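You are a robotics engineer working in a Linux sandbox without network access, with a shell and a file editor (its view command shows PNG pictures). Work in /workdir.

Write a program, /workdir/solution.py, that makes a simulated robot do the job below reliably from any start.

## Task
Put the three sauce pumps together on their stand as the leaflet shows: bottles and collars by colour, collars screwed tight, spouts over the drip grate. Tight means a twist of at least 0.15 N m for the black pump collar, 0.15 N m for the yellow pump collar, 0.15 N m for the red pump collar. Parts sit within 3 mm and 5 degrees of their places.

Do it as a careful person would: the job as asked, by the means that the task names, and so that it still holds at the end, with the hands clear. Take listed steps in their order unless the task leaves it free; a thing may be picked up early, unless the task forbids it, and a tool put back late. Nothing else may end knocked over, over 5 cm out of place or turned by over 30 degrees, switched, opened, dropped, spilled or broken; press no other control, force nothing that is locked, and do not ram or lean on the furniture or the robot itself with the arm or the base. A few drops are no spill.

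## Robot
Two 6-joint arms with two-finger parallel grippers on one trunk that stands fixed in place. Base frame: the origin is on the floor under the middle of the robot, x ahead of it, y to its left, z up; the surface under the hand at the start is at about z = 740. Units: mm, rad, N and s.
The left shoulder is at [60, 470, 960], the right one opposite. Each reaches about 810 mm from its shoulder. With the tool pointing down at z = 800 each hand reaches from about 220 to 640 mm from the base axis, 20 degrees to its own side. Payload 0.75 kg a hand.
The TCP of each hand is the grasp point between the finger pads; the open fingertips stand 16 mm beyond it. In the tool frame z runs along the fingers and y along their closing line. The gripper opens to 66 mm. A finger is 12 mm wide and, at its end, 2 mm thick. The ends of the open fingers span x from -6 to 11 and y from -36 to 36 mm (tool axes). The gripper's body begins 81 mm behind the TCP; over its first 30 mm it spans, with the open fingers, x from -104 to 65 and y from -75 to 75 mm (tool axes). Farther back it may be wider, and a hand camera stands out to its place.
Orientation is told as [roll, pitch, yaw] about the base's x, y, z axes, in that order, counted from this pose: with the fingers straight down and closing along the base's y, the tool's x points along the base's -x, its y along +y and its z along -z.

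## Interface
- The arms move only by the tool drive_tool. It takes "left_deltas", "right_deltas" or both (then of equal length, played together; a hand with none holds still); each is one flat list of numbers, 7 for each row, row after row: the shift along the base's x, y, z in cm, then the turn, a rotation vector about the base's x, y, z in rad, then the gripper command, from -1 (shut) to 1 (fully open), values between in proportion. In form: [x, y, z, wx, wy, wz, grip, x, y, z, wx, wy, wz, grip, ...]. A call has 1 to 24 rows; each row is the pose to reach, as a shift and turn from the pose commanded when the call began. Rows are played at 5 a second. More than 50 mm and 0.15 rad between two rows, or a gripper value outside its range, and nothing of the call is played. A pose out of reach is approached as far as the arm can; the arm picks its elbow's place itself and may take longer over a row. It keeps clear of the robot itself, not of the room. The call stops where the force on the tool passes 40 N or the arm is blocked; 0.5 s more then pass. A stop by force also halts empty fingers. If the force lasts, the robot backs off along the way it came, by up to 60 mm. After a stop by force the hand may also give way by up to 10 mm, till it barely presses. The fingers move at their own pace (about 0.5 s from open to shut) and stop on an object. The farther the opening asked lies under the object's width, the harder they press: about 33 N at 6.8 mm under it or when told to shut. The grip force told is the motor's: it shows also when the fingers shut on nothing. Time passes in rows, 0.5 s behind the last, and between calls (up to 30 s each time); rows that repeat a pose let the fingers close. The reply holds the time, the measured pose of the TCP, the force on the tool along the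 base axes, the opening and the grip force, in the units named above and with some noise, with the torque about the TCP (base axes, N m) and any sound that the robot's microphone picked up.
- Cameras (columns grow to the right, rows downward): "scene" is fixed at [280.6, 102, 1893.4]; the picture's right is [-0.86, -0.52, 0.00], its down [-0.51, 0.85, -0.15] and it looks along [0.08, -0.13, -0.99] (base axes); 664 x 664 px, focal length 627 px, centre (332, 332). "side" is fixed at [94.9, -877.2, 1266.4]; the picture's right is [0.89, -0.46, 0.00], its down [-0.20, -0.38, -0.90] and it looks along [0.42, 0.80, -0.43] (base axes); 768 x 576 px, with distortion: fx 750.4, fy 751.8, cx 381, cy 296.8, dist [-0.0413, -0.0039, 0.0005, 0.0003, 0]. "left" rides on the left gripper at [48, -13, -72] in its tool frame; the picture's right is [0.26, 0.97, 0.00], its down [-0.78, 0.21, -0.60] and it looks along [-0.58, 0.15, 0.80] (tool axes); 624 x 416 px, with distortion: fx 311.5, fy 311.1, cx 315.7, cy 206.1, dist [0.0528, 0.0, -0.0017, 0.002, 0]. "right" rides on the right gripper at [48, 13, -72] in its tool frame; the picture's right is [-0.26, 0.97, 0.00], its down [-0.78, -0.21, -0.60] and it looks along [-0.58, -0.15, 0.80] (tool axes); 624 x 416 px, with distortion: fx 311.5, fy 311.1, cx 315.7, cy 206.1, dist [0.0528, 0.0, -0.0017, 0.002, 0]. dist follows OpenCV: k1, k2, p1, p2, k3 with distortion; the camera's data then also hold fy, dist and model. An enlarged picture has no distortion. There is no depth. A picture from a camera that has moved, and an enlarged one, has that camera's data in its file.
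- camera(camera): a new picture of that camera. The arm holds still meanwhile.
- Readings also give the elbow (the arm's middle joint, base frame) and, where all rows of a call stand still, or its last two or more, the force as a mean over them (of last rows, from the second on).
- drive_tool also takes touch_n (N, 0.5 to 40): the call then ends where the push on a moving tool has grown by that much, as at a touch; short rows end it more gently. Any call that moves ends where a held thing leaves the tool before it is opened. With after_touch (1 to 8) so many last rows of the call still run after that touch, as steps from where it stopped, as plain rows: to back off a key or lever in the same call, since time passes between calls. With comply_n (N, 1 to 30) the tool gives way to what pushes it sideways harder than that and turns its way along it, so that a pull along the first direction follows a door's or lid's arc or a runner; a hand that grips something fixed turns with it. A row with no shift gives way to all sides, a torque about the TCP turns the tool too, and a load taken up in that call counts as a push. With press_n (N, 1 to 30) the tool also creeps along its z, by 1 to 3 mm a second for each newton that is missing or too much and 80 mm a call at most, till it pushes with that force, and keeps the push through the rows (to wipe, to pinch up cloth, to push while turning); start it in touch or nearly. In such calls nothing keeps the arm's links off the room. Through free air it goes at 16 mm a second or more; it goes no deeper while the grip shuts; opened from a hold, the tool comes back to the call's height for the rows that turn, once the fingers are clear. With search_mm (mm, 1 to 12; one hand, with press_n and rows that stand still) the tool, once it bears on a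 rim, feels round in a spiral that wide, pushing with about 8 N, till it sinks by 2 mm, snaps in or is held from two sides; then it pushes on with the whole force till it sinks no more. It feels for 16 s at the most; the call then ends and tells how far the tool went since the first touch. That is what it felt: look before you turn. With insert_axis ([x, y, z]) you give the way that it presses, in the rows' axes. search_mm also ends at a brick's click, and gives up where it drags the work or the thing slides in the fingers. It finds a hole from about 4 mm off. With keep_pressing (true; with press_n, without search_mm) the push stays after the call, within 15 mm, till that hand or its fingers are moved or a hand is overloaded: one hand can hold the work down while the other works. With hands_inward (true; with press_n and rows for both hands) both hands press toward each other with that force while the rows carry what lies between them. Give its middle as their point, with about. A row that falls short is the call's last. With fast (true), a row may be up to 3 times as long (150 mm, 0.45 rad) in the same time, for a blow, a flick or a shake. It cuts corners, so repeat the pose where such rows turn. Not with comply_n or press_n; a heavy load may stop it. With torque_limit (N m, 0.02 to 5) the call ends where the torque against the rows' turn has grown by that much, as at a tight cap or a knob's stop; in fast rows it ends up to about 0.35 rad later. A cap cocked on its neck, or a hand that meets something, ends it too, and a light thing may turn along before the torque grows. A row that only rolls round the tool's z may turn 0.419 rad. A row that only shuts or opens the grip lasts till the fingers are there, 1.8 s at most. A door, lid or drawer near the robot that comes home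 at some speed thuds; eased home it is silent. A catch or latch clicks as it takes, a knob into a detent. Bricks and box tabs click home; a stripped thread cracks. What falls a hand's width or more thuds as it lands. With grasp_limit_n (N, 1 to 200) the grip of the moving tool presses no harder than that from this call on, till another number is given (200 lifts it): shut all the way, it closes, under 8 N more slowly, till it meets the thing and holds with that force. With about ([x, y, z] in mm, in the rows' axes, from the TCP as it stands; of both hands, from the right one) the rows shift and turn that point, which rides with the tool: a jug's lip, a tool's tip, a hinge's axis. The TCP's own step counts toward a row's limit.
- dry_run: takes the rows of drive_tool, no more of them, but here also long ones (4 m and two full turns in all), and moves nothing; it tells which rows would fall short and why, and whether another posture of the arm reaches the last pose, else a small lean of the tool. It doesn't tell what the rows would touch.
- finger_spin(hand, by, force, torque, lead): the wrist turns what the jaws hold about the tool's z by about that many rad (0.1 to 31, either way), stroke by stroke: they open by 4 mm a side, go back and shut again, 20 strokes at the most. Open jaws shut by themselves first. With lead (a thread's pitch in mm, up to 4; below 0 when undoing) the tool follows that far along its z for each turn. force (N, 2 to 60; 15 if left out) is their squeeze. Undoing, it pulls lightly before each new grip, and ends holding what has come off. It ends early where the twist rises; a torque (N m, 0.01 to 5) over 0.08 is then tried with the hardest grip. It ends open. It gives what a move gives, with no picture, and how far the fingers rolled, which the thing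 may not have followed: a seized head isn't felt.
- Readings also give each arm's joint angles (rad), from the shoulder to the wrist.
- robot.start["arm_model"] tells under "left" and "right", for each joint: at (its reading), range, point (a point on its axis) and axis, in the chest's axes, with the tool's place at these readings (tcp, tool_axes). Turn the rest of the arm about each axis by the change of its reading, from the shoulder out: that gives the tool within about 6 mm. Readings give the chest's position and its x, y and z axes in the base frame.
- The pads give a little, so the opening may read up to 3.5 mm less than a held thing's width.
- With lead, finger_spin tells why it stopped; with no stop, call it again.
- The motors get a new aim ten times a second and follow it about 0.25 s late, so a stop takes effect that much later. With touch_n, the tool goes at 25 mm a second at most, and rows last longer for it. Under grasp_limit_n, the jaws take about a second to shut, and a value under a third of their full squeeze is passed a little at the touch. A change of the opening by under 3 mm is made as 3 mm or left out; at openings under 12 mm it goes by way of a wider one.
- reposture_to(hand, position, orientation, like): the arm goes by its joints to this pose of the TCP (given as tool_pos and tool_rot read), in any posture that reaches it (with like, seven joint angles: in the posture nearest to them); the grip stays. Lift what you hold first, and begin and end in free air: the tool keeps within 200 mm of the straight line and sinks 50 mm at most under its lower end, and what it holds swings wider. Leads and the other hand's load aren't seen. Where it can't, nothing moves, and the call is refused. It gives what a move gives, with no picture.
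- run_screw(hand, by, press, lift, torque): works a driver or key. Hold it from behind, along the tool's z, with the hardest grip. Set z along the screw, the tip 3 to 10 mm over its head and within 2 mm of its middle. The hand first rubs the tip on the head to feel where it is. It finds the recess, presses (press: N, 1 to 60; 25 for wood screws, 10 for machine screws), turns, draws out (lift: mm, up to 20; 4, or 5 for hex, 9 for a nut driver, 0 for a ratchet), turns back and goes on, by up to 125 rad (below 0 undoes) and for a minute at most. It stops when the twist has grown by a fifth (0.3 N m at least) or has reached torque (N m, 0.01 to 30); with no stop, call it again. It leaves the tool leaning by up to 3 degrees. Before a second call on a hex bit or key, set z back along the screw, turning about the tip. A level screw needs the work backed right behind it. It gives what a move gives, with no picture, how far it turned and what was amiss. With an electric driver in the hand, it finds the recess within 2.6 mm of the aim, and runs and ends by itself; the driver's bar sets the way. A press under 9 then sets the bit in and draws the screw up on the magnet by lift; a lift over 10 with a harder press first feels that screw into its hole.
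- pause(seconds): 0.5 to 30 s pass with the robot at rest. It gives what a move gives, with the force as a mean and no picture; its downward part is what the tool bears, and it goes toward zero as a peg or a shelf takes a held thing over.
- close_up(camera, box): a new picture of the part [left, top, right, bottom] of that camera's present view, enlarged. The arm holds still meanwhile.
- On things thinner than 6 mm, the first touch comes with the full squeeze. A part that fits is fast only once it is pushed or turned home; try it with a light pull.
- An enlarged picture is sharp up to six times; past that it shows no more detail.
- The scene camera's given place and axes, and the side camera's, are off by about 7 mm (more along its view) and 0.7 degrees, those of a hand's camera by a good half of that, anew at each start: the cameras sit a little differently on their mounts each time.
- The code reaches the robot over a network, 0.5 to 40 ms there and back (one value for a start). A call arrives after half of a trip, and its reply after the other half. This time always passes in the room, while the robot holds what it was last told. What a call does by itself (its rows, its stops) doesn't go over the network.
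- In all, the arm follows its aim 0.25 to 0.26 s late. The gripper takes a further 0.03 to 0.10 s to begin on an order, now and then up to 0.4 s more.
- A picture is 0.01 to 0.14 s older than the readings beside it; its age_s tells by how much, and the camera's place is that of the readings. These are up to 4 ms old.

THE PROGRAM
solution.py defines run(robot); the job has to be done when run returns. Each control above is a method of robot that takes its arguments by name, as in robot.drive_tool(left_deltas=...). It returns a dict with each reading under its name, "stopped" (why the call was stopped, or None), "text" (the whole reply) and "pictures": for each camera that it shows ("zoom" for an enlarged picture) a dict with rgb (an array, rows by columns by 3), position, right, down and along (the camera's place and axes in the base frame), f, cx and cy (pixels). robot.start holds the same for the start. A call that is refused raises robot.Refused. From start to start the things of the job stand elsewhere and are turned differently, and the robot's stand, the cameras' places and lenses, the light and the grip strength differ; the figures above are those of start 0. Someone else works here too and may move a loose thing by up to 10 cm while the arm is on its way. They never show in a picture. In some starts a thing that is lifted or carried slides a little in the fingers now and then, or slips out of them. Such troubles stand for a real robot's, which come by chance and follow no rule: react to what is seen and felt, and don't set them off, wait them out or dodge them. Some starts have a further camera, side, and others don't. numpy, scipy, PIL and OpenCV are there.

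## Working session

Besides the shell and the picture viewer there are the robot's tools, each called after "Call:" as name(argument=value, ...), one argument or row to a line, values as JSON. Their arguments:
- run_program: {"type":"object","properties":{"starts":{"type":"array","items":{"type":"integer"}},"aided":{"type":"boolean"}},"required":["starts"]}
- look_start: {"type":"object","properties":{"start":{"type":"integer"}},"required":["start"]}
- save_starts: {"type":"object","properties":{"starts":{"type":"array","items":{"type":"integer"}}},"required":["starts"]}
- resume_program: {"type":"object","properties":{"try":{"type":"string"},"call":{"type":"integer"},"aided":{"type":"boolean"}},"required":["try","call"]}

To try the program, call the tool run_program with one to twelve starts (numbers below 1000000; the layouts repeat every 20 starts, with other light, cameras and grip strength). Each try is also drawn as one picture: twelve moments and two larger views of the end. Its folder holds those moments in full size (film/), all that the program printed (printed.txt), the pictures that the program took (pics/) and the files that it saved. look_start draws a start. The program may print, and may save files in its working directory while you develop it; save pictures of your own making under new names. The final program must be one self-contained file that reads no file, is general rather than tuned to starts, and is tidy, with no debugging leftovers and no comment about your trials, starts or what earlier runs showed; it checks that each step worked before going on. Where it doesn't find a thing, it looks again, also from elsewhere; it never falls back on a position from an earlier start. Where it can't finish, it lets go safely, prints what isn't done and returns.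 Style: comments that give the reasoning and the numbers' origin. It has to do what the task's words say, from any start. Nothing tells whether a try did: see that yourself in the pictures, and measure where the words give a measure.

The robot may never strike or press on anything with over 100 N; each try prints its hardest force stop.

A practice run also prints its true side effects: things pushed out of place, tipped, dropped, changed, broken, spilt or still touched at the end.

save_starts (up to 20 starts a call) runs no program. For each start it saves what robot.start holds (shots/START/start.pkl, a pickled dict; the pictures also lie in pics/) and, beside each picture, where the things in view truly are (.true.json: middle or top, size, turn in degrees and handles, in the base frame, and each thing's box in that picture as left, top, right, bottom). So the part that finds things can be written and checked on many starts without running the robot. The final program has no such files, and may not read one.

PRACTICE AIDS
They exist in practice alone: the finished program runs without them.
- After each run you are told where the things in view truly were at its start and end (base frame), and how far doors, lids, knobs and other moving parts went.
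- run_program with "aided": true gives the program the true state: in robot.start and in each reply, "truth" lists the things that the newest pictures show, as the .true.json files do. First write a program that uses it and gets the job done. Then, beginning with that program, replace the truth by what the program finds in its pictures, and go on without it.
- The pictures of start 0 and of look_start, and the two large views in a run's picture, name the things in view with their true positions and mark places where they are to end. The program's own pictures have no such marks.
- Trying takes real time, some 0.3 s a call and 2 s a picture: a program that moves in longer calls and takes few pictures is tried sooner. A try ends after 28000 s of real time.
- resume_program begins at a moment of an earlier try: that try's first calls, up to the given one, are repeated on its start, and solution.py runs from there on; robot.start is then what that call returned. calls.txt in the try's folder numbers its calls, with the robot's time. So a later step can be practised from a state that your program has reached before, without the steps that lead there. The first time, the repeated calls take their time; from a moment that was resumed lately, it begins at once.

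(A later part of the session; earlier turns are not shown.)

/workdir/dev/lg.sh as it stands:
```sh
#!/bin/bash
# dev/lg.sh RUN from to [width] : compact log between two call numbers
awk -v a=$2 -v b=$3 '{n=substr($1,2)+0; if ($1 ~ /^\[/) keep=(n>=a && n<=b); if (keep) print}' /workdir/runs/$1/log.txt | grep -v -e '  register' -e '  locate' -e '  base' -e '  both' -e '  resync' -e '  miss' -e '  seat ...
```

```bash
cd /workdir; for r in runs/063_*; do echo "== $r $(tail -n 3 $r/log.txt | grep END | cut -c1-150)"; grep "TROUBLE\|GIVEUP\|shoved" $r/log.txt | cut -c1-210; grep "check head spout" $r/log.txt | tail -3 | awk '{printf "%s %s/%s; ", $7,$9,$10}'; echo " pushes $(grep -c pushed $r/log.txt)"; done
```

```text
== runs/063_start160 [1593 t2389 c381] END [('head', 'red')]
[857 t1289 c201] TROUBLE fit_part the yellow collar is not where it was seen ['fit_part', 'advance', 'fetch', 'look_at', 'miss']
[1444 t2103 c261] TROUBLE fit_part the head has not stayed where it was put ['fit_part', 'advance', 'insert', 'put_in', 'see_home', 'check']
[1469 t2146 c284] TROUBLE fit_part the head is not where it was seen ['fit_part', 'advance', 'fetch', 'look_at', 'miss']
[1494 t2201 c311] TROUBLE fit_part the head is not where it was seen ['fit_part', 'advance', 'fetch', 'look_at', 'miss']
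[1519 t2252 c330] TROUBLE fit_part the head is not where it was seen ['fit_part', 'advance', 'fetch', 'look_at', 'miss']
[1543 t2296 c348] TROUBLE fit_part the head is not where it was seen ['fit_part', 'advance', 'fetch', 'look_at', 'miss']
[1566 t2333 c365] TROUBLE fit_part the head is not where it was seen ['fit_part', 'advance', 'fetch', 'look_at', 'miss']
[1590 t2375 c381] TROUBLE fit_part the head is not where it was seen ['fit_part', 'advance', 'fetch', 'look_at', 'miss']
[1590 t2375 c381] GIVEUP 
black -1.1/3.8; yellow -97.6/5.2; yellow 0.1/2.4;  pushes 0
== runs/063_start161 [2185 t2600 c384] END [('head', 'yellow'), ('head', 'red')]
[558 t746 c134] TROUBLE fit_part the spring is not where it was seen ['fit_part', 'advance', 'fetch', 'look_at', 'miss']
[677 t928 c163] TROUBLE fit_part the right arm cannot go straight to [393. 101. 899.] ['fit_part', 'advance', 'insert', 'put_in', 'straight']
[680 t932 c163] TROUBLE fit_part the spring cannot be put in as it is held ['fit_part', 'advance', 'insert']
[698 t942 c167] TROUBLE fit_part the spring cannot be put in as it is held ['fit_part', 'advance', 'insert']
[828 t1104 c190] TROUBLE fit_part the spring has not stayed where it was put ['fit_part', 'advance', 'insert', 'put_in', 'see_home', 'check']
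[1401 t1863 c252] TROUBLE fit_part the head has not stayed where it was put ['fit_part', 'advance', 'insert', 'put_in', 'see_home', 'check']
[1919 t2331 c325] TROUBLE fit_part the head does not go in ['fit_part', 'advance', 'insert', 'put_in']
[2152 t2561 c378] GIVEUP 
black -31.7/1.7; black -0.5/2.1;  pushes 0
== runs/063_start163 [1729 t2573 c342] END []
[99 t158 c46]   shoved 1.1 36.5 [ 0.35 -0.25 -1.05]
[115 t174 c47]   shoved 0.7 36.5 [1.16 0.7  0.87]
[133 t191 c48]   shoved 1.6 36.5 [ 1.25  2.6  -0.71]
[140 t198 c49] TROUBLE fit_part the gutter is not down in its place ['fit_part', 'advance', 'insert', 'put_in', 'see_home']
[265 t359 c75]   shoved -0.5 36.2 [-0.61  0.17 -0.16]
[279 t373 c76]   shoved 0.1 36.2 [-2.16 -0.84  0.22]
[293 t387 c77]   shoved 0.1 36.5 [-0.23 -0.09 -1.34]
[300 t394 c78] TROUBLE fit_part the gutter is not down in its place ['fit_part', 'advance', 'insert', 'put_in', 'see_home']
[335 t452 c86] TROUBLE fit_part the gutter has slipped: the fingers are at 0.0 mm ['fit_part', 'advance', 'insert', 'travel', 'follow', 'drive', 'heed']
[867 t1268 c195] TROUBLE fit_part the barrel is not where it was seen ['fit_part', 'advance', 'fetch', 'look_at', 'miss']
[1054 t1594 c236] TROUBLE fit_part the spring is not down in its place ['fit_part', 'advance', 'insert', 'put_in', 'see_home']
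[1084 t1644 c249] TROUBLE fit_part the spring is not where it was seen ['fit_part', 'advance', 'fetch', 'take', 'recheck', 'miss']
[1633 t2441 c325] TROUBLE fit_part the head is not where it was seen ['fit_part', 'advance', 'fetch', 'look_at', 'miss']
black -0.8/1.7; yellow -0.1/4.4; red 2.2/2.5;  pushes 0
== runs/063_start164 [1635 t2457 c372] END []
[12 t20 c3] TROUBLE prepare the right arm fell short ['prepare', 'run', 'follow_together', 'heed']
[381 t538 c105] TROUBLE fit_part the barrel is not where it was seen ['fit_part', 'advance', 'fetch', 'look_at', 'miss']
[406 t576 c118] TROUBLE fit_part the barrel is not where it was seen ['fit_part', 'advance', 'fetch', 'look_at', 'miss']
[431 t611 c129] TROUBLE fit_part the barrel is not where it was seen ['fit_part', 'advance', 'fetch', 'look_at', 'miss']
[463 t656 c138] TROUBLE fit_part the fingers shut to 0.0 mm on the barrel, not to 27.0 ['fit_part', 'advance', 'fetch', 'take']
[1358 t2016 c291] TROUBLE fit_part the head is not where it was seen ['fit_part', 'advance', 'fetch', 'look_at', 'miss']
[1400 t2113 c322] TROUBLE fit_part the head has slipped: the fingers are at 0.0 mm ['fit_part', 'advance', 'fetch', 'regrasp', 'set_down', 'straight', 'follow', 'drive', 'heed']
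black 1.7/4.0; red 3.0/0.8; yellow -3.8/1.5;  pushes 3
== runs/063_start165 [1712 t2424 c310] END []
[710 t995 c168] TROUBLE fit_part the spring is not down in its place ['fit_part', 'advance', 'insert', 'put_in', 'see_home']
[1201 t1682 c230] TROUBLE fit_part the red collar lies cocked on its neck ['fit_part', 'advance', 'screw']
[1553 t2153 c287] TROUBLE fit_part stopped in row 1 (right hand): the force on the tool passed its limit at 40 N (the readings are from after the stop); the commanded pose is now the measured one ['fit_part', '
red 3.2/1.2; yellow -0.3/3.4; black -1.3/3.8;  pushes 1
== runs/063_start166 [1591 t2334 c283] END [('head', 'black'), ('head', 'yellow'), ('head', 'red')]
[181 t257 c66] TROUBLE fit_part the black bottle is not where it was seen ['fit_part', 'advance', 'fetch', 'look_at', 'miss']
black -1.8/6.2; red -2.2/4.8; yellow -0.9/5.3;  pushes 18
== runs/063_start168 [1937 t2785 c345] END []
[191 t291 c63]   shoved 3.9 9.3 [ 2.46 -1.15  1.86]
[859 t1265 c192] TROUBLE fit_part the black collar is not where it was seen ['fit_part', 'advance', 'fetch', 'take', 'recheck', 'miss']
[960 t1388 c202] TROUBLE fit_part the black collar lies cocked on its neck ['fit_part', 'advance', 'screw']
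[1087 t1570 c237] TROUBLE fit_part no hand can take the yellow collar as it lies ['fit_part', 'advance', 'fetch', 'regrasp', 'hindrance']
[1199 t1752 c253] TROUBLE fit_part the red collar is not where it was seen ['fit_part', 'advance', 'fetch', 'look_at', 'miss']
[1223 t1790 c264] TROUBLE fit_part the red collar is not where it was seen ['fit_part', 'advance', 'fetch', 'look_at', 'miss']
black 0.6/1.5; yellow 0.8/4.3; red -2.4/0.4;  pushes 3
== runs/063_start170 [1394 t1966 c248] END []
[635 t843 c135] TROUBLE fit_part the spring is not down in its place ['fit_part', 'advance', 'insert', 'put_in', 'see_home']
yellow 2.4/2.8; red -0.0/4.2; black 0.6/3.5;  pushes 0
== runs/063_start172 [1561 t2260 c316] END []
[185 t243 c58]   shoved -5.4 9.5 [-5.31  0.36 -0.32]
[818 t1148 c164] TROUBLE fit_part the black collar has not stayed where it was put ['fit_part', 'advance', 'insert', 'put_in', 'see_home', 'check']
[846 t1197 c180] TROUBLE fit_part the black collar is not where it was seen ['fit_part', 'advance', 'fetch', 'look_at', 'miss']
[872 t1240 c194] TROUBLE fit_part the black collar is not where it was seen ['fit_part', 'advance', 'fetch', 'look_at', 'miss']
red -3.6/2.0; yellow -1.5/3.7; black -1.3/3.1;  pushes 3
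== runs/063_start173 [1696 t2502 c315] END []
[269 t426 c84] TROUBLE fit_part the fingers shut to 0.0 mm on the yellow bottle, not to 29.0 ['fit_part', 'advance', 'fetch', 'take']
[303 t475 c92] TROUBLE fit_part the fingers shut to 0.0 mm on the yellow bottle, not to 29.0 ['fit_part', 'advance', 'fetch', 'take']
[688 t1056 c163] TROUBLE fit_part the right arm fell short ['fit_part', 'advance', 'fetch', 'regrasp', 'take', 'close_in', 'inch', 'drive', 'heed']
[879 t1357 c207] TROUBLE fit_part the right arm cannot go straight to [405. 110. 897.] ['fit_part', 'advance', 'insert', 'put_in', 'straight']
[882 t1361 c207] TROUBLE fit_part the spring cannot be put in as it is held ['fit_part', 'advance', 'insert']
[899 t1371 c211] TROUBLE fit_part the spring cannot be put in as it is held ['fit_part', 'advance', 'insert']
[1059 t1591 c243] TROUBLE fit_part the right arm cannot go straight to [404.  22. 900.] ['fit_part', 'advance', 'insert', 'put_in', 'straight']
[1201 t1790 c253] TROUBLE fit_part the fingers slipped off the collar ['fit_part', 'advance', 'screw', 'stroke']
yellow -1.2/4.1; black -1.0/3.7; red 0.3/3.1;  pushes 1
== runs/063_start175 [1295 t1866 c227] END []
red -1.0/2.4; yellow -2.6/2.4; black -0.2/2.5;  pushes 1
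== runs/063_start179 [1643 t2492 c308] END []
[217 t343 c63] TROUBLE fit_part the yellow bottle is not where it was seen ['fit_part', 'advance', 'fetch', 'look_at', 'miss']
black 0.2/3.6; red -1.8/3.7; yellow 0.4/2.7;  pushes 8
```

```bash
cd /workdir/dev; ./lg.sh 063_start160 1375 1500 200 | grep -v "register\|resync"; ls ../runs/063_start160/show | tail -32 | grep jpg | tr '\n' ' '
```

```text
[1377] check head spout yellow 0.48 -97.6 5.2
[1381] cap 0.64 [1.28] 0.01
[1396] check head spout yellow 0.56 0.1 2.4
[1396] CHECKPOINT head-yellow 1396
[1396] plans [('right', 1.6)]
[1400] identify [0.42 0.42 0.41 0.41 0.41 0.41 0.41 0.41]
[1400] look head right 2 0.42 [ 379.66 -516.2 749.6 ] [-0.01 -0.98 0.17] [-1.61 -6.18 2.73 5.18 -3.12 2.93]
[1400] tie [ 0.42 4.36 -2.5 ] 0.46 [ 1.58 -3.13 2.59]
[1400] take head right cost 1.54 tool [ 409.75 -513.75 761.23] [-0.03 0.34 -0.94] grasp [-9.68 1.71 33.98] 32.0 0.0
[1402] recheck head 0.51 [ 0.03 0.51 -2.02 -1.66 0.05 -0.2 ]
[1409] width 10.6 of 12.0
[1413] observer 2.562971431203214
[1413] observer 4.25446988819683
[1413] CHECKPOINT above 1413
[1418] sight head to seat [ 6.88 -6.76 -42.91 0.18 -3.16 0.27]
[1425] sight head to seat [ 2.47 1.99 -34.62 0.19 0.28 -1.16]
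[1435] down -0.1 [(-2.5, -2.0, 13.6, 1), (-1.5, -1.2, 11.7, -1), (-1.1, 0.3, 10.5, 0), (0.3, 0.5, 9.3, 1), (1.4, -0.0, 7.2, 0), (0.5, -0.3, 5.5, 0), (0.0, -0.6, 2.0, 1), (-0.3, -0.9, 0.6, 0), (-0.2, -
[1438] sight head to seat [ 0.45 0.24 -15.32 0.33 -0.15 -0.34]
[1438] depth 5.7
[1438] CHECKPOINT in 1438
[1444] check head 0.21 [ 3.43 -1.86 -3.84 -4.37 1.09 -7.33]
[1444] TROUBLE fit_part the head has not stayed where it was put ['fit_part', 'advance', 'insert', 'put_in', 'see_home', 'check']
[1461] survey stand:0.58 rack:0.69 board:0.53 head:0.25
[1461] plans [('right', 4.09)]
[1467] identify [0.11 0.11 0.11 0.11 0.11 0.1 0.1 0.09]
[1469] identify [0.11 0.11 0.11 0.11 0.1 0.09 0.09 0.09]
[1469] look head right 3 0.11 [ 522.43 -196. 801.79] [-0.04 -1. 0.04] [ 11.24 -18.5 -8.45 -22.6 35.91 71.7 ]
[1469] TROUBLE fit_part the head is not where it was seen ['fit_part', 'advance', 'fetch', 'look_at', 'miss']
[1486] survey stand:0.58 rack:0.69 board:0.53 head:0.32
[1486] plans [('left', 4.13)]
[1492] identify [0.09 0.08 0.05 0.05 0.05 0.05 0.05 0.04]
[1494] identify [0.03 0.03 0.03 0.03 0.02 0.02 0.02 0.02]
[1494] look head left 3 0.03 [553.93 305.91 790.64] [0.49 0.48 0.73] [ 48.03 -7.46 -67.69 -36.08 -162.92 -24.52]
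[1494] TROUBLE fit_part the head is not where it was seen ['fit_part', 'advance', 'fetch', 'look_at', 'miss']
1377_spout.jpg 1381_locate.jpg 1396_spout.jpg 1400_look.jpg 1402_recheck.jpg 1413_unregistered.jpg 1418_locate.jpg 1425_locate.jpg 1438_locate.jpg 1444_locate.jpg 1469_look.jpg 1494_look.jpg 1519_look.jpg 1543_look.jpg 1566_look.jpg 1590_look.jpg 
```

```bash
cd /workdir/dev; ./lg.sh 063_start161 620 900 200 | grep -v "register\|resync\|locate"; ls ../runs/063_start161/show | grep "^0[6-8].*jpg" | tr '\n' ' '
```

```text
[621] rub 17.3 [-3.25 -2.38 -0. ]
[623] sight spring to seat [ -0.01 -1.9 -39.44 -1.5 0.81 -0.01]
[623] depth -6.4
[626] rub 21.7 [ 0. -1.89 -0. ]
[628] sight spring to seat [ -1.6 -2.96 -44.69 -2.52 -0.82 -0.49]
[628] depth -11.7
[631] rub 31.7 [-1.61 -2.93 -0. ]
[633] sight spring to seat [ -2.63 -1.51 -54.2 -0.17 0.2 -0.56]
[633] depth -21.2
[636] sight spring to seat [ -1.15 -5.9 -89.78 1.66 -0.82 -1.06]
[641] sight spring to seat [ -1.29 -1.84 -42.08 3.83 0.66 -0.09]
[643] down 8.0 [(1.3, 1.9, 9.1, 9), (-3.6, -2.7, -2.9, 2), (-0.2, -1.8, -3.0, 3)]
[645] sight spring to seat [ 0.11 -0.05 -29.54 -4.65 -0.74 -0.14]
[645] depth 3.5
[645] CHECKPOINT in 645
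[650] check spring 0.15 [ 0.09 -1.62 14.08 -4.96 -2.8 0.53]
[654] floor black 0.11 3.4
[654] CHECKPOINT spring-black 654
[654] plans [('right', 0.39), ('right', 0.5)]
[661] identify [0.73 0.73 0.73 0.72 0.72 0.72 0.64 0.64]
[661] look spring right 2 0.73 [ 414.36 -230.65 760.81] [-0. 0. 1.] [-0.14 -4.13 1.53 -2.67 -2.46 -5.03]
[661] tie [ 0.51 3.86 -1.81] 0.76 [ 0.72 -0.94 5.41]
[661] take spring right cost 0.4 tool [ 414.04 -222.34 776.33] [ 0.09 -0.49 -0.87] grasp [-4.45 -0.78 28.33] 32.0 0.0
[664] recheck spring 0.75 [-0.46 -3.37 0.66 -4.31 -0.59 0.01]
[670] width 10.6 of 12.0
[674] observer 2.985611126556864
[674] CHECKPOINT above 674
[677] sight spring to seat [ -2.64 -4.61 -52.6 -9.66 11.64 -0.39]
[677] TROUBLE fit_part the right arm cannot go straight to [393. 101. 899.] ['fit_part', 'advance', 'insert', 'put_in', 'straight']
[680] TROUBLE fit_part the spring cannot be put in as it is held ['fit_part', 'advance', 'insert']
[698] survey stand:0.65 rack:0.75 board:0.43 black collar:0.71 yellow collar:0.78 red collar:0.85 head:0.51 head:0.46 head:0.44 spring:0.77 spring:0.0
[698] TROUBLE fit_part the spring cannot be put in as it is held ['fit_part', 'advance', 'insert']
[726] survey stand:0.65 rack:0.75 board:0.43 black collar:0.71 yellow collar:0.78 red collar:0.85 head:0.51 head:0.46 head:0.44 spring:0.77 spring:0.81
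[740] survey stand:0.65 rack:0.75 board:0.43 black collar:0.71 yellow collar:0.78 red collar:0.85 head:0.51 head:0.46 head:0.44 spring:0.77 spring:0.81
[742] floor yellow 0.08 5.8
[742] plans [('right', 1.04), ('right', 1.26)]
[749] identify [0.73 0.72 0.72 0.72 0.72 0.72 0.69 0.69]
[749] look spring right 2 0.73 [ 404.05 -206.07 761.12] [-0. -0. 1.] [ -2.36 -4.97 1.92 1.21 -2.27 -11.32]
[749] tie [ 2.47 5.45 -2.11] 0.75 [-0.97 -3.18 5.78]
[749] take spring right cost 0.85 tool [ 410.66 -202.42 776.33] [-0.46 0.2 -0.87] grasp [ 1.55 4.25 28.33] 32.0 0.0
[752] recheck spring 0.75 [-1.79 0.88 1. 0.41 0.93 0. ]
[758] width 10.3 of 12.0
[763] observer 3.7152522739468092
[763] CHECKPOINT above 763
[766] sight spring to seat [ -5.25 -2.96 -48.7 6.84 3.9 -0.06]
[773] sight spring to seat [ -0.77 0.36 -43.44 -1.08 -1.69 -0.11]
[780] down 7.6 [(0.8, -0.4, 10.4, 0), (-2.0, -1.0, 4.8, 0), (0.4, 0.9, 4.2, 1), (-1.3, 1.5, 1.9, 0), (-1.3, 1.5, 1.4, 1), (-1.2, 1.5, 1.4, 1), (-0.6, 1.8, 1.5, 2), (0.1, 2.2, 1.6, 5)]
[782] sight spring to seat [ 0.3 -0.58 -33.72 4.03 -1.46 0.05]
[782] depth -0.7
[794] rub 4.8 [ 0.28 -0.62 -0. ]
[796] sight spring to seat [ -0.36 -2.89 -30.51 -5.31 -0.48 0.17]
[796] depth 2.5
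[804] rub 4.1 [-0.37 -2.83 -0. ]
[806] sight spring to seat [ -0.76 -2.14 -29.82 -3.35 -3.41 -0.22]
[806] depth 3.2
[816] rub 2.2 [-0.8 -2.1 -0. ]
[818] sight spring to seat [ -0.86 -3.11 -28.83 -2.36 1.15 0.15]
[818] depth 4.2
[818] CHECKPOINT in 818
[823] check spring 0.36 [-1.07 2.34 18.38 14.13 8.65 1.12]
[828] floor yellow 0.09 2.0
[828] TROUBLE fit_part the spring has not stayed where it was put ['fit_part', 'advance', 'insert', 'put_in', 'see_home', 'check']
[846] survey stand:0.65 rack:0.75 board:0.43 black collar:0.71 yellow collar:0.78 red collar:0.85 head:0.51 head:0.46 head:0.44 spring:0.45 spring:0.81
[849] floor yellow 0.1 4.1
[849] CHECKPOINT spring-yellow 849
[849] plans [('right', 0.82)]
[854] identify [0.75 0.75 0.75 0.75 0.75 0.75 0.75 0.73]
[854] look spring right 2 0.75 [ 348.76 -501.24 752.77] [-0. 0. 1.] [-1.78 -9.47 1.67 -0.95 -0.91 -9.04]
[854] tie [ 2.15 8.81 -1.76] 0.8 [ 0.28 -4.57 5.96]
[854] take spring right cost 0.62 tool [ 360.01 -495.36 764.8 ] [-0.61 0.2 -0.77] grasp [ 1.66 9.42 24.79] 32.0 0.0
[856] recheck spring 0.71 [-1.74 0.3 -0.38 0.49 0.21 -0.01]
[862] width 10.6 of 12.0
[868] observer 2.9788776822988976
[868] CHECKPOINT above 868
[871] sight spring to seat [ -1.83 -7.38 -51.25 -0.02 -2.53 0.2 ]
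[877] sight spring to seat [ 1.05 -0.35 -45.05 1.31 0.5 0.04]
[888] down 4.8 [(-1.1, 0.4, 12.1, 0), (1.4, 1.1, 12.9, 3), (-0.8, -0.2, 6.0, 1), (-0.5, -0.8, 4.9, 0), (-0.3, -0.7, 2.5, 0), (1.5, 0.9, 4.0, 0), (-0.1, 0.0, -0.4, 1), (-0.5, -0.6, -1.9, 0), (-0.9, 0.3
[890] sight spring to seat [ -0.83 -1.96 -24.88 -2.29 1.73 0.15]
[890] depth 8.1
[890] CHECKPOINT in 890
[895] check spring 0.5 [ 1.51 1.62 13.33 2.78 -2.03 -0.2 ]
[899] floor red 0.12 3.4
[899] CHECKPOINT spring-red 899
[899] plans [('left', 0.04)]
0602_locate.jpg 0608_locate.jpg 0618_locate.jpg 0623_locate.jpg 0628_locate.jpg 0633_locate.jpg 0636_locate.jpg 0641_locate.jpg 0645_locate.jpg 0650_locate.jpg 0654_bore.jpg 0661_look.jpg 0664_recheck.jpg 0677_locate.jpg 0742_bore.jpg 0749_look.jpg 0752_recheck.jpg 0766_locate.jpg 0773_locate.jpg 0782_locate.jpg 0796_locate.jpg 0806_locate.jpg 0818_locate.jpg 0823_locate.jpg 0828_bore.jpg 0849_bore.jpg 0854_look.jpg 0856_recheck.jpg 0871_locate.jpg 0877_locate.jpg 0890_locate.jpg 0895_locate.jpg 0899_bore.jpg 
```

```bash
cd /workdir/dev; ./lg.sh 063_start166 1190 1420 150 | grep "check head spout\|pushed\|cap" | sed 's/check head spout//' ; echo; ./lg.sh 063_start179 1440 1700 150 | grep "check head spout\|pushed\|cap" | sed 's/check head spout//'
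```

```text
[1227]  red 0.54 -78.6 2.4
[1230] cap 0.84 [1.69] 0.06
[1243]  red 0.6 -2.2 4.8
[1244]  black 0.55 1.1 6.0
[1245]  red 0.6 -2.2 4.7
[1246]  yellow 0.57 -1.0 5.2
[1250] cap 0.73 [1.24] 0.0
[1258] pushed -20.5 False [-1.69 0.32 -1.5 ] 14.4
[1263]  black 0.59 0.5 5.8
[1264]  red 0.58 -2.2 4.8
[1265]  yellow 0.57 -1.0 5.2
[1268] cap 0.75 [1.31] 0.0
[1276] pushed -20.5 False [-0.84 0.39 -1.91] 14.4
[1281]  black 0.55 0.9 5.9
[1282]  red 0.59 -2.2 4.8
[1283]  yellow 0.57 -1.0 5.2
[1286] cap 0.73 [1.71] 0.0
[1294] pushed -20.5 False [-0.81 0.08 -0.97] 14.4
[1299]  black 0.58 0.5 6.0
[1300]  red 0.61 -2.2 4.8
[1301]  yellow 0.58 -0.9 5.2
[1305] cap 0.72 [1.69] 0.0
[1313] pushed -20.5 False [-1.17 0.62 -0.56] 14.4
[1318]  black 0.55 0.8 5.8
[1319]  red 0.6 -2.2 4.8
[1320]  yellow 0.57 -0.9 5.2
[1323] cap 0.7 [2.93] 0.0
[1332] pushed -20.5 False [-0.65 0.86 -0.75] 14.4
[1337]  black 0.56 0.8 5.8
[1338]  red 0.6 -2.2 4.8
[1339]  yellow 0.58 -0.9 5.2
[1343] cap 0.72 [3.37] 0.0
[1351] pushed -20.5 False [ 0.27 0.58 -0.75] 14.4
[1356]  black 0.58 -0.1 6.0
[1357]  red 0.6 -2.2 4.8
[1358]  yellow 0.58 -0.9 5.2
[1359]  black 0.58 -0.1 6.0
[1360]  yellow 0.57 -0.9 5.2
[1361]  red 0.59 -2.2 4.8
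[1362]  black 0.58 -0.2 6.0
[1363]  red 0.58 -2.2 4.8
[1364]  yellow 0.57 -0.9 5.2
[1367] cap 0.69 [3.32] 0.0
[1375] pushed -20.5 False [-1.25 -0.44 -1.42] 14.4
[1380]  black 0.59 -0.4 6.0
[1381]  red 0.61 -2.2 4.7
[1382]  yellow 0.56 -0.9 5.2
[1385] cap 0.71 [3.54] 0.0
[1393] pushed -20.5 False [-1.53 0.85 -0.47] 14.4
[1398]  black 0.58 -1.4 6.1
[1399]  red 0.6 -2.2 4.7
[1400]  yellow 0.56 -0.9 5.2
[1404] cap 0.74 [3.72] 0.0
[1412] pushed -20.5 False [ 0.23 1.72 -2.04] 14.4
[1417]  black 0.56 -1.5 6.2
[1418]  red 0.59 -2.2 4.8
[1419]  yellow 0.58 -0.9 5.2

[1463]  red 0.4 61.0 4.5
[1466] cap 0.69 [2.15] 0.06
[1479]  red 0.57 -0.9 3.6
[1480]  black 0.52 -3.4 3.7
[1481]  red 0.55 -0.8 3.6
[1482]  yellow 0.51 -0.2 5.8
[1486] cap 0.73 [2.08] 0.0
[1495] pushed -20.5 False [ 0.53 -0.25 0.43] 14.5
[1500]  black 0.53 -3.4 3.8
[1501]  red 0.53 -1.1 4.3
[1502]  yellow 0.51 0.2 5.1
[1505] cap 0.74 [3.19] 0.0
[1519] pushed -20.5 True [ 0.44 -1.1 -0.26] 13.9
[1524]  black 0.55 0.5 3.4
[1525]  red 0.5 -1.2 4.7
[1526]  yellow 0.52 0.1 5.2
[1530] cap 0.74 [2.06] 0.0
[1538] pushed -20.5 False [0.23 0.96 0.89] 13.9
[1543]  black 0.54 0.5 3.5
[1544]  red 0.53 -1.2 4.7
[1545]  yellow 0.5 0.5 5.3
[1548] cap 0.71 [2.12] 0.0
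[1556] pushed -20.5 False [0.64 0.29 0.53] 13.9
[1561]  black 0.56 0.5 3.5
[1562]  red 0.51 -1.4 4.7
[1563]  yellow 0.49 1.1 4.4
[1566] cap 0.74 [0.54] 0.09
[1574] pushed -21.5 False [-0.28 -0.32 -0.72] 13.9
[1579]  black 0.55 0.4 3.5
[1580]  red 0.52 -1.4 4.4
[1581]  yellow 0.5 0.9 4.7
[1585] cap 0.74 [2.01] 0.0
[1593] pushed -20.5 False [-0.03 0.09 -0.34] 13.9
[1598]  black 0.56 0.3 3.5
[1599]  red 0.5 -1.5 4.7
[1600]  yellow 0.54 0.6 4.5
[1601]  yellow 0.53 0.6 4.5
[1602]  red 0.5 -1.5 4.6
[1603]  black 0.55 0.3 3.5
[1604]  red 0.5 -1.5 4.6
[1605]  yellow 0.53 0.6 4.5
[1608] cap 0.74 [1.09] 0.09
[1616] pushed -21.5 False [ 0.07 0.55 -1.25] 13.9
[1621]  black 0.56 0.3 3.5
[1622]  red 0.58 -1.7 3.4
[1623]  yellow 0.53 0.6 4.6
[1626] cap 0.73 [2.01] 0.0
[1634] pushed -20.5 False [ 0.68 0.28 -1.1 ] 13.9
[1639]  black 0.55 0.2 3.6
[1640]  red 0.55 -1.8 3.7
[1641]  yellow 0.58 0.4 2.7
```

```bash
cd /workdir; python3 - <<'EOF'
import cv2,numpy as np
r='runs/063_start160/show/'
ims=[cv2.imread(r+f) for f in ('1438_locate.jpg','1444_locate.jpg')]
print([i.shape for i in ims])
w=max(i.shape[1] for i in ims)
cv2.imwrite('pics/a.png',np.vstack([np.pad(i,((0,0),(0,w-i.shape[1]),(0,0))) for i in ims]))
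r='runs/063_start161/show/'
ims=[cv2.imread(r+f) for f in ('0818_locate.jpg','0823_locate.jpg')]+[np.hstack([cv2.imread(r+f) for f in ('0828_bore.jpg','0849_bore.jpg')])]
w=max(i.shape[1] for i in ims)
cv2.imwrite('pics/b.png',np.vstack([np.pad(i,((0,0),(0,w-i.shape[1]),(0,0))) for i in ims]))
EOF
sed -n 1436,1446p runs/063_start160/trace.txt | cut -c1-200; ls runs/063_start160/pics | tail -5; ls runs/063_start160/pics | wc -l
```

```text
[(414, 1248, 3), (414, 1248, 3)]
#1436 t2092.2 close_up {'camera': 'left'}   
#1437 t2095.7 drive_tool {'left_deltas': 14} l:[449.6, -8.1, 941.8] F[18.0, -11.3, -4.7] w50.1  []
#1438 t2095.7 close_up {'camera': 'left'}   
#1439 t2096.7 drive_tool {'right_deltas': 1} r:[393.2, -118.5, 889.6] F[-1.0, 1.1, -2.2] w10.6  []
#1440 t2097.7 drive_tool {'right_deltas': 1, 'grasp_limit_n': 200} r:[393.3, -118.4, 889.8] F[1.0, 2.9, -1.8] w20.7  []
#1441 t2099.2 drive_tool {'right_deltas': 5} r:[353.4, -117.3, 910.9] F[4.6, 10.6, -7.7] w20.7  []
#1442 t2099.2 close_up {'camera': 'left'}   
#1443 t2102.6 drive_tool {'left_deltas': 14} l:[445.2, 6.6, 917.5] F[-17.7, 9.6, 3.3] w50.1  []
#1444 t2102.6 close_up {'camera': 'left'}   
#1445 t2104.0 pause {'seconds': 0.5}   []
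#1446 t2105.0 pause {'seconds': 0.5}   []
952_zoom.png
956_zoom.json
956_zoom.png
957_zoom.json
957_zoom.png
864
```

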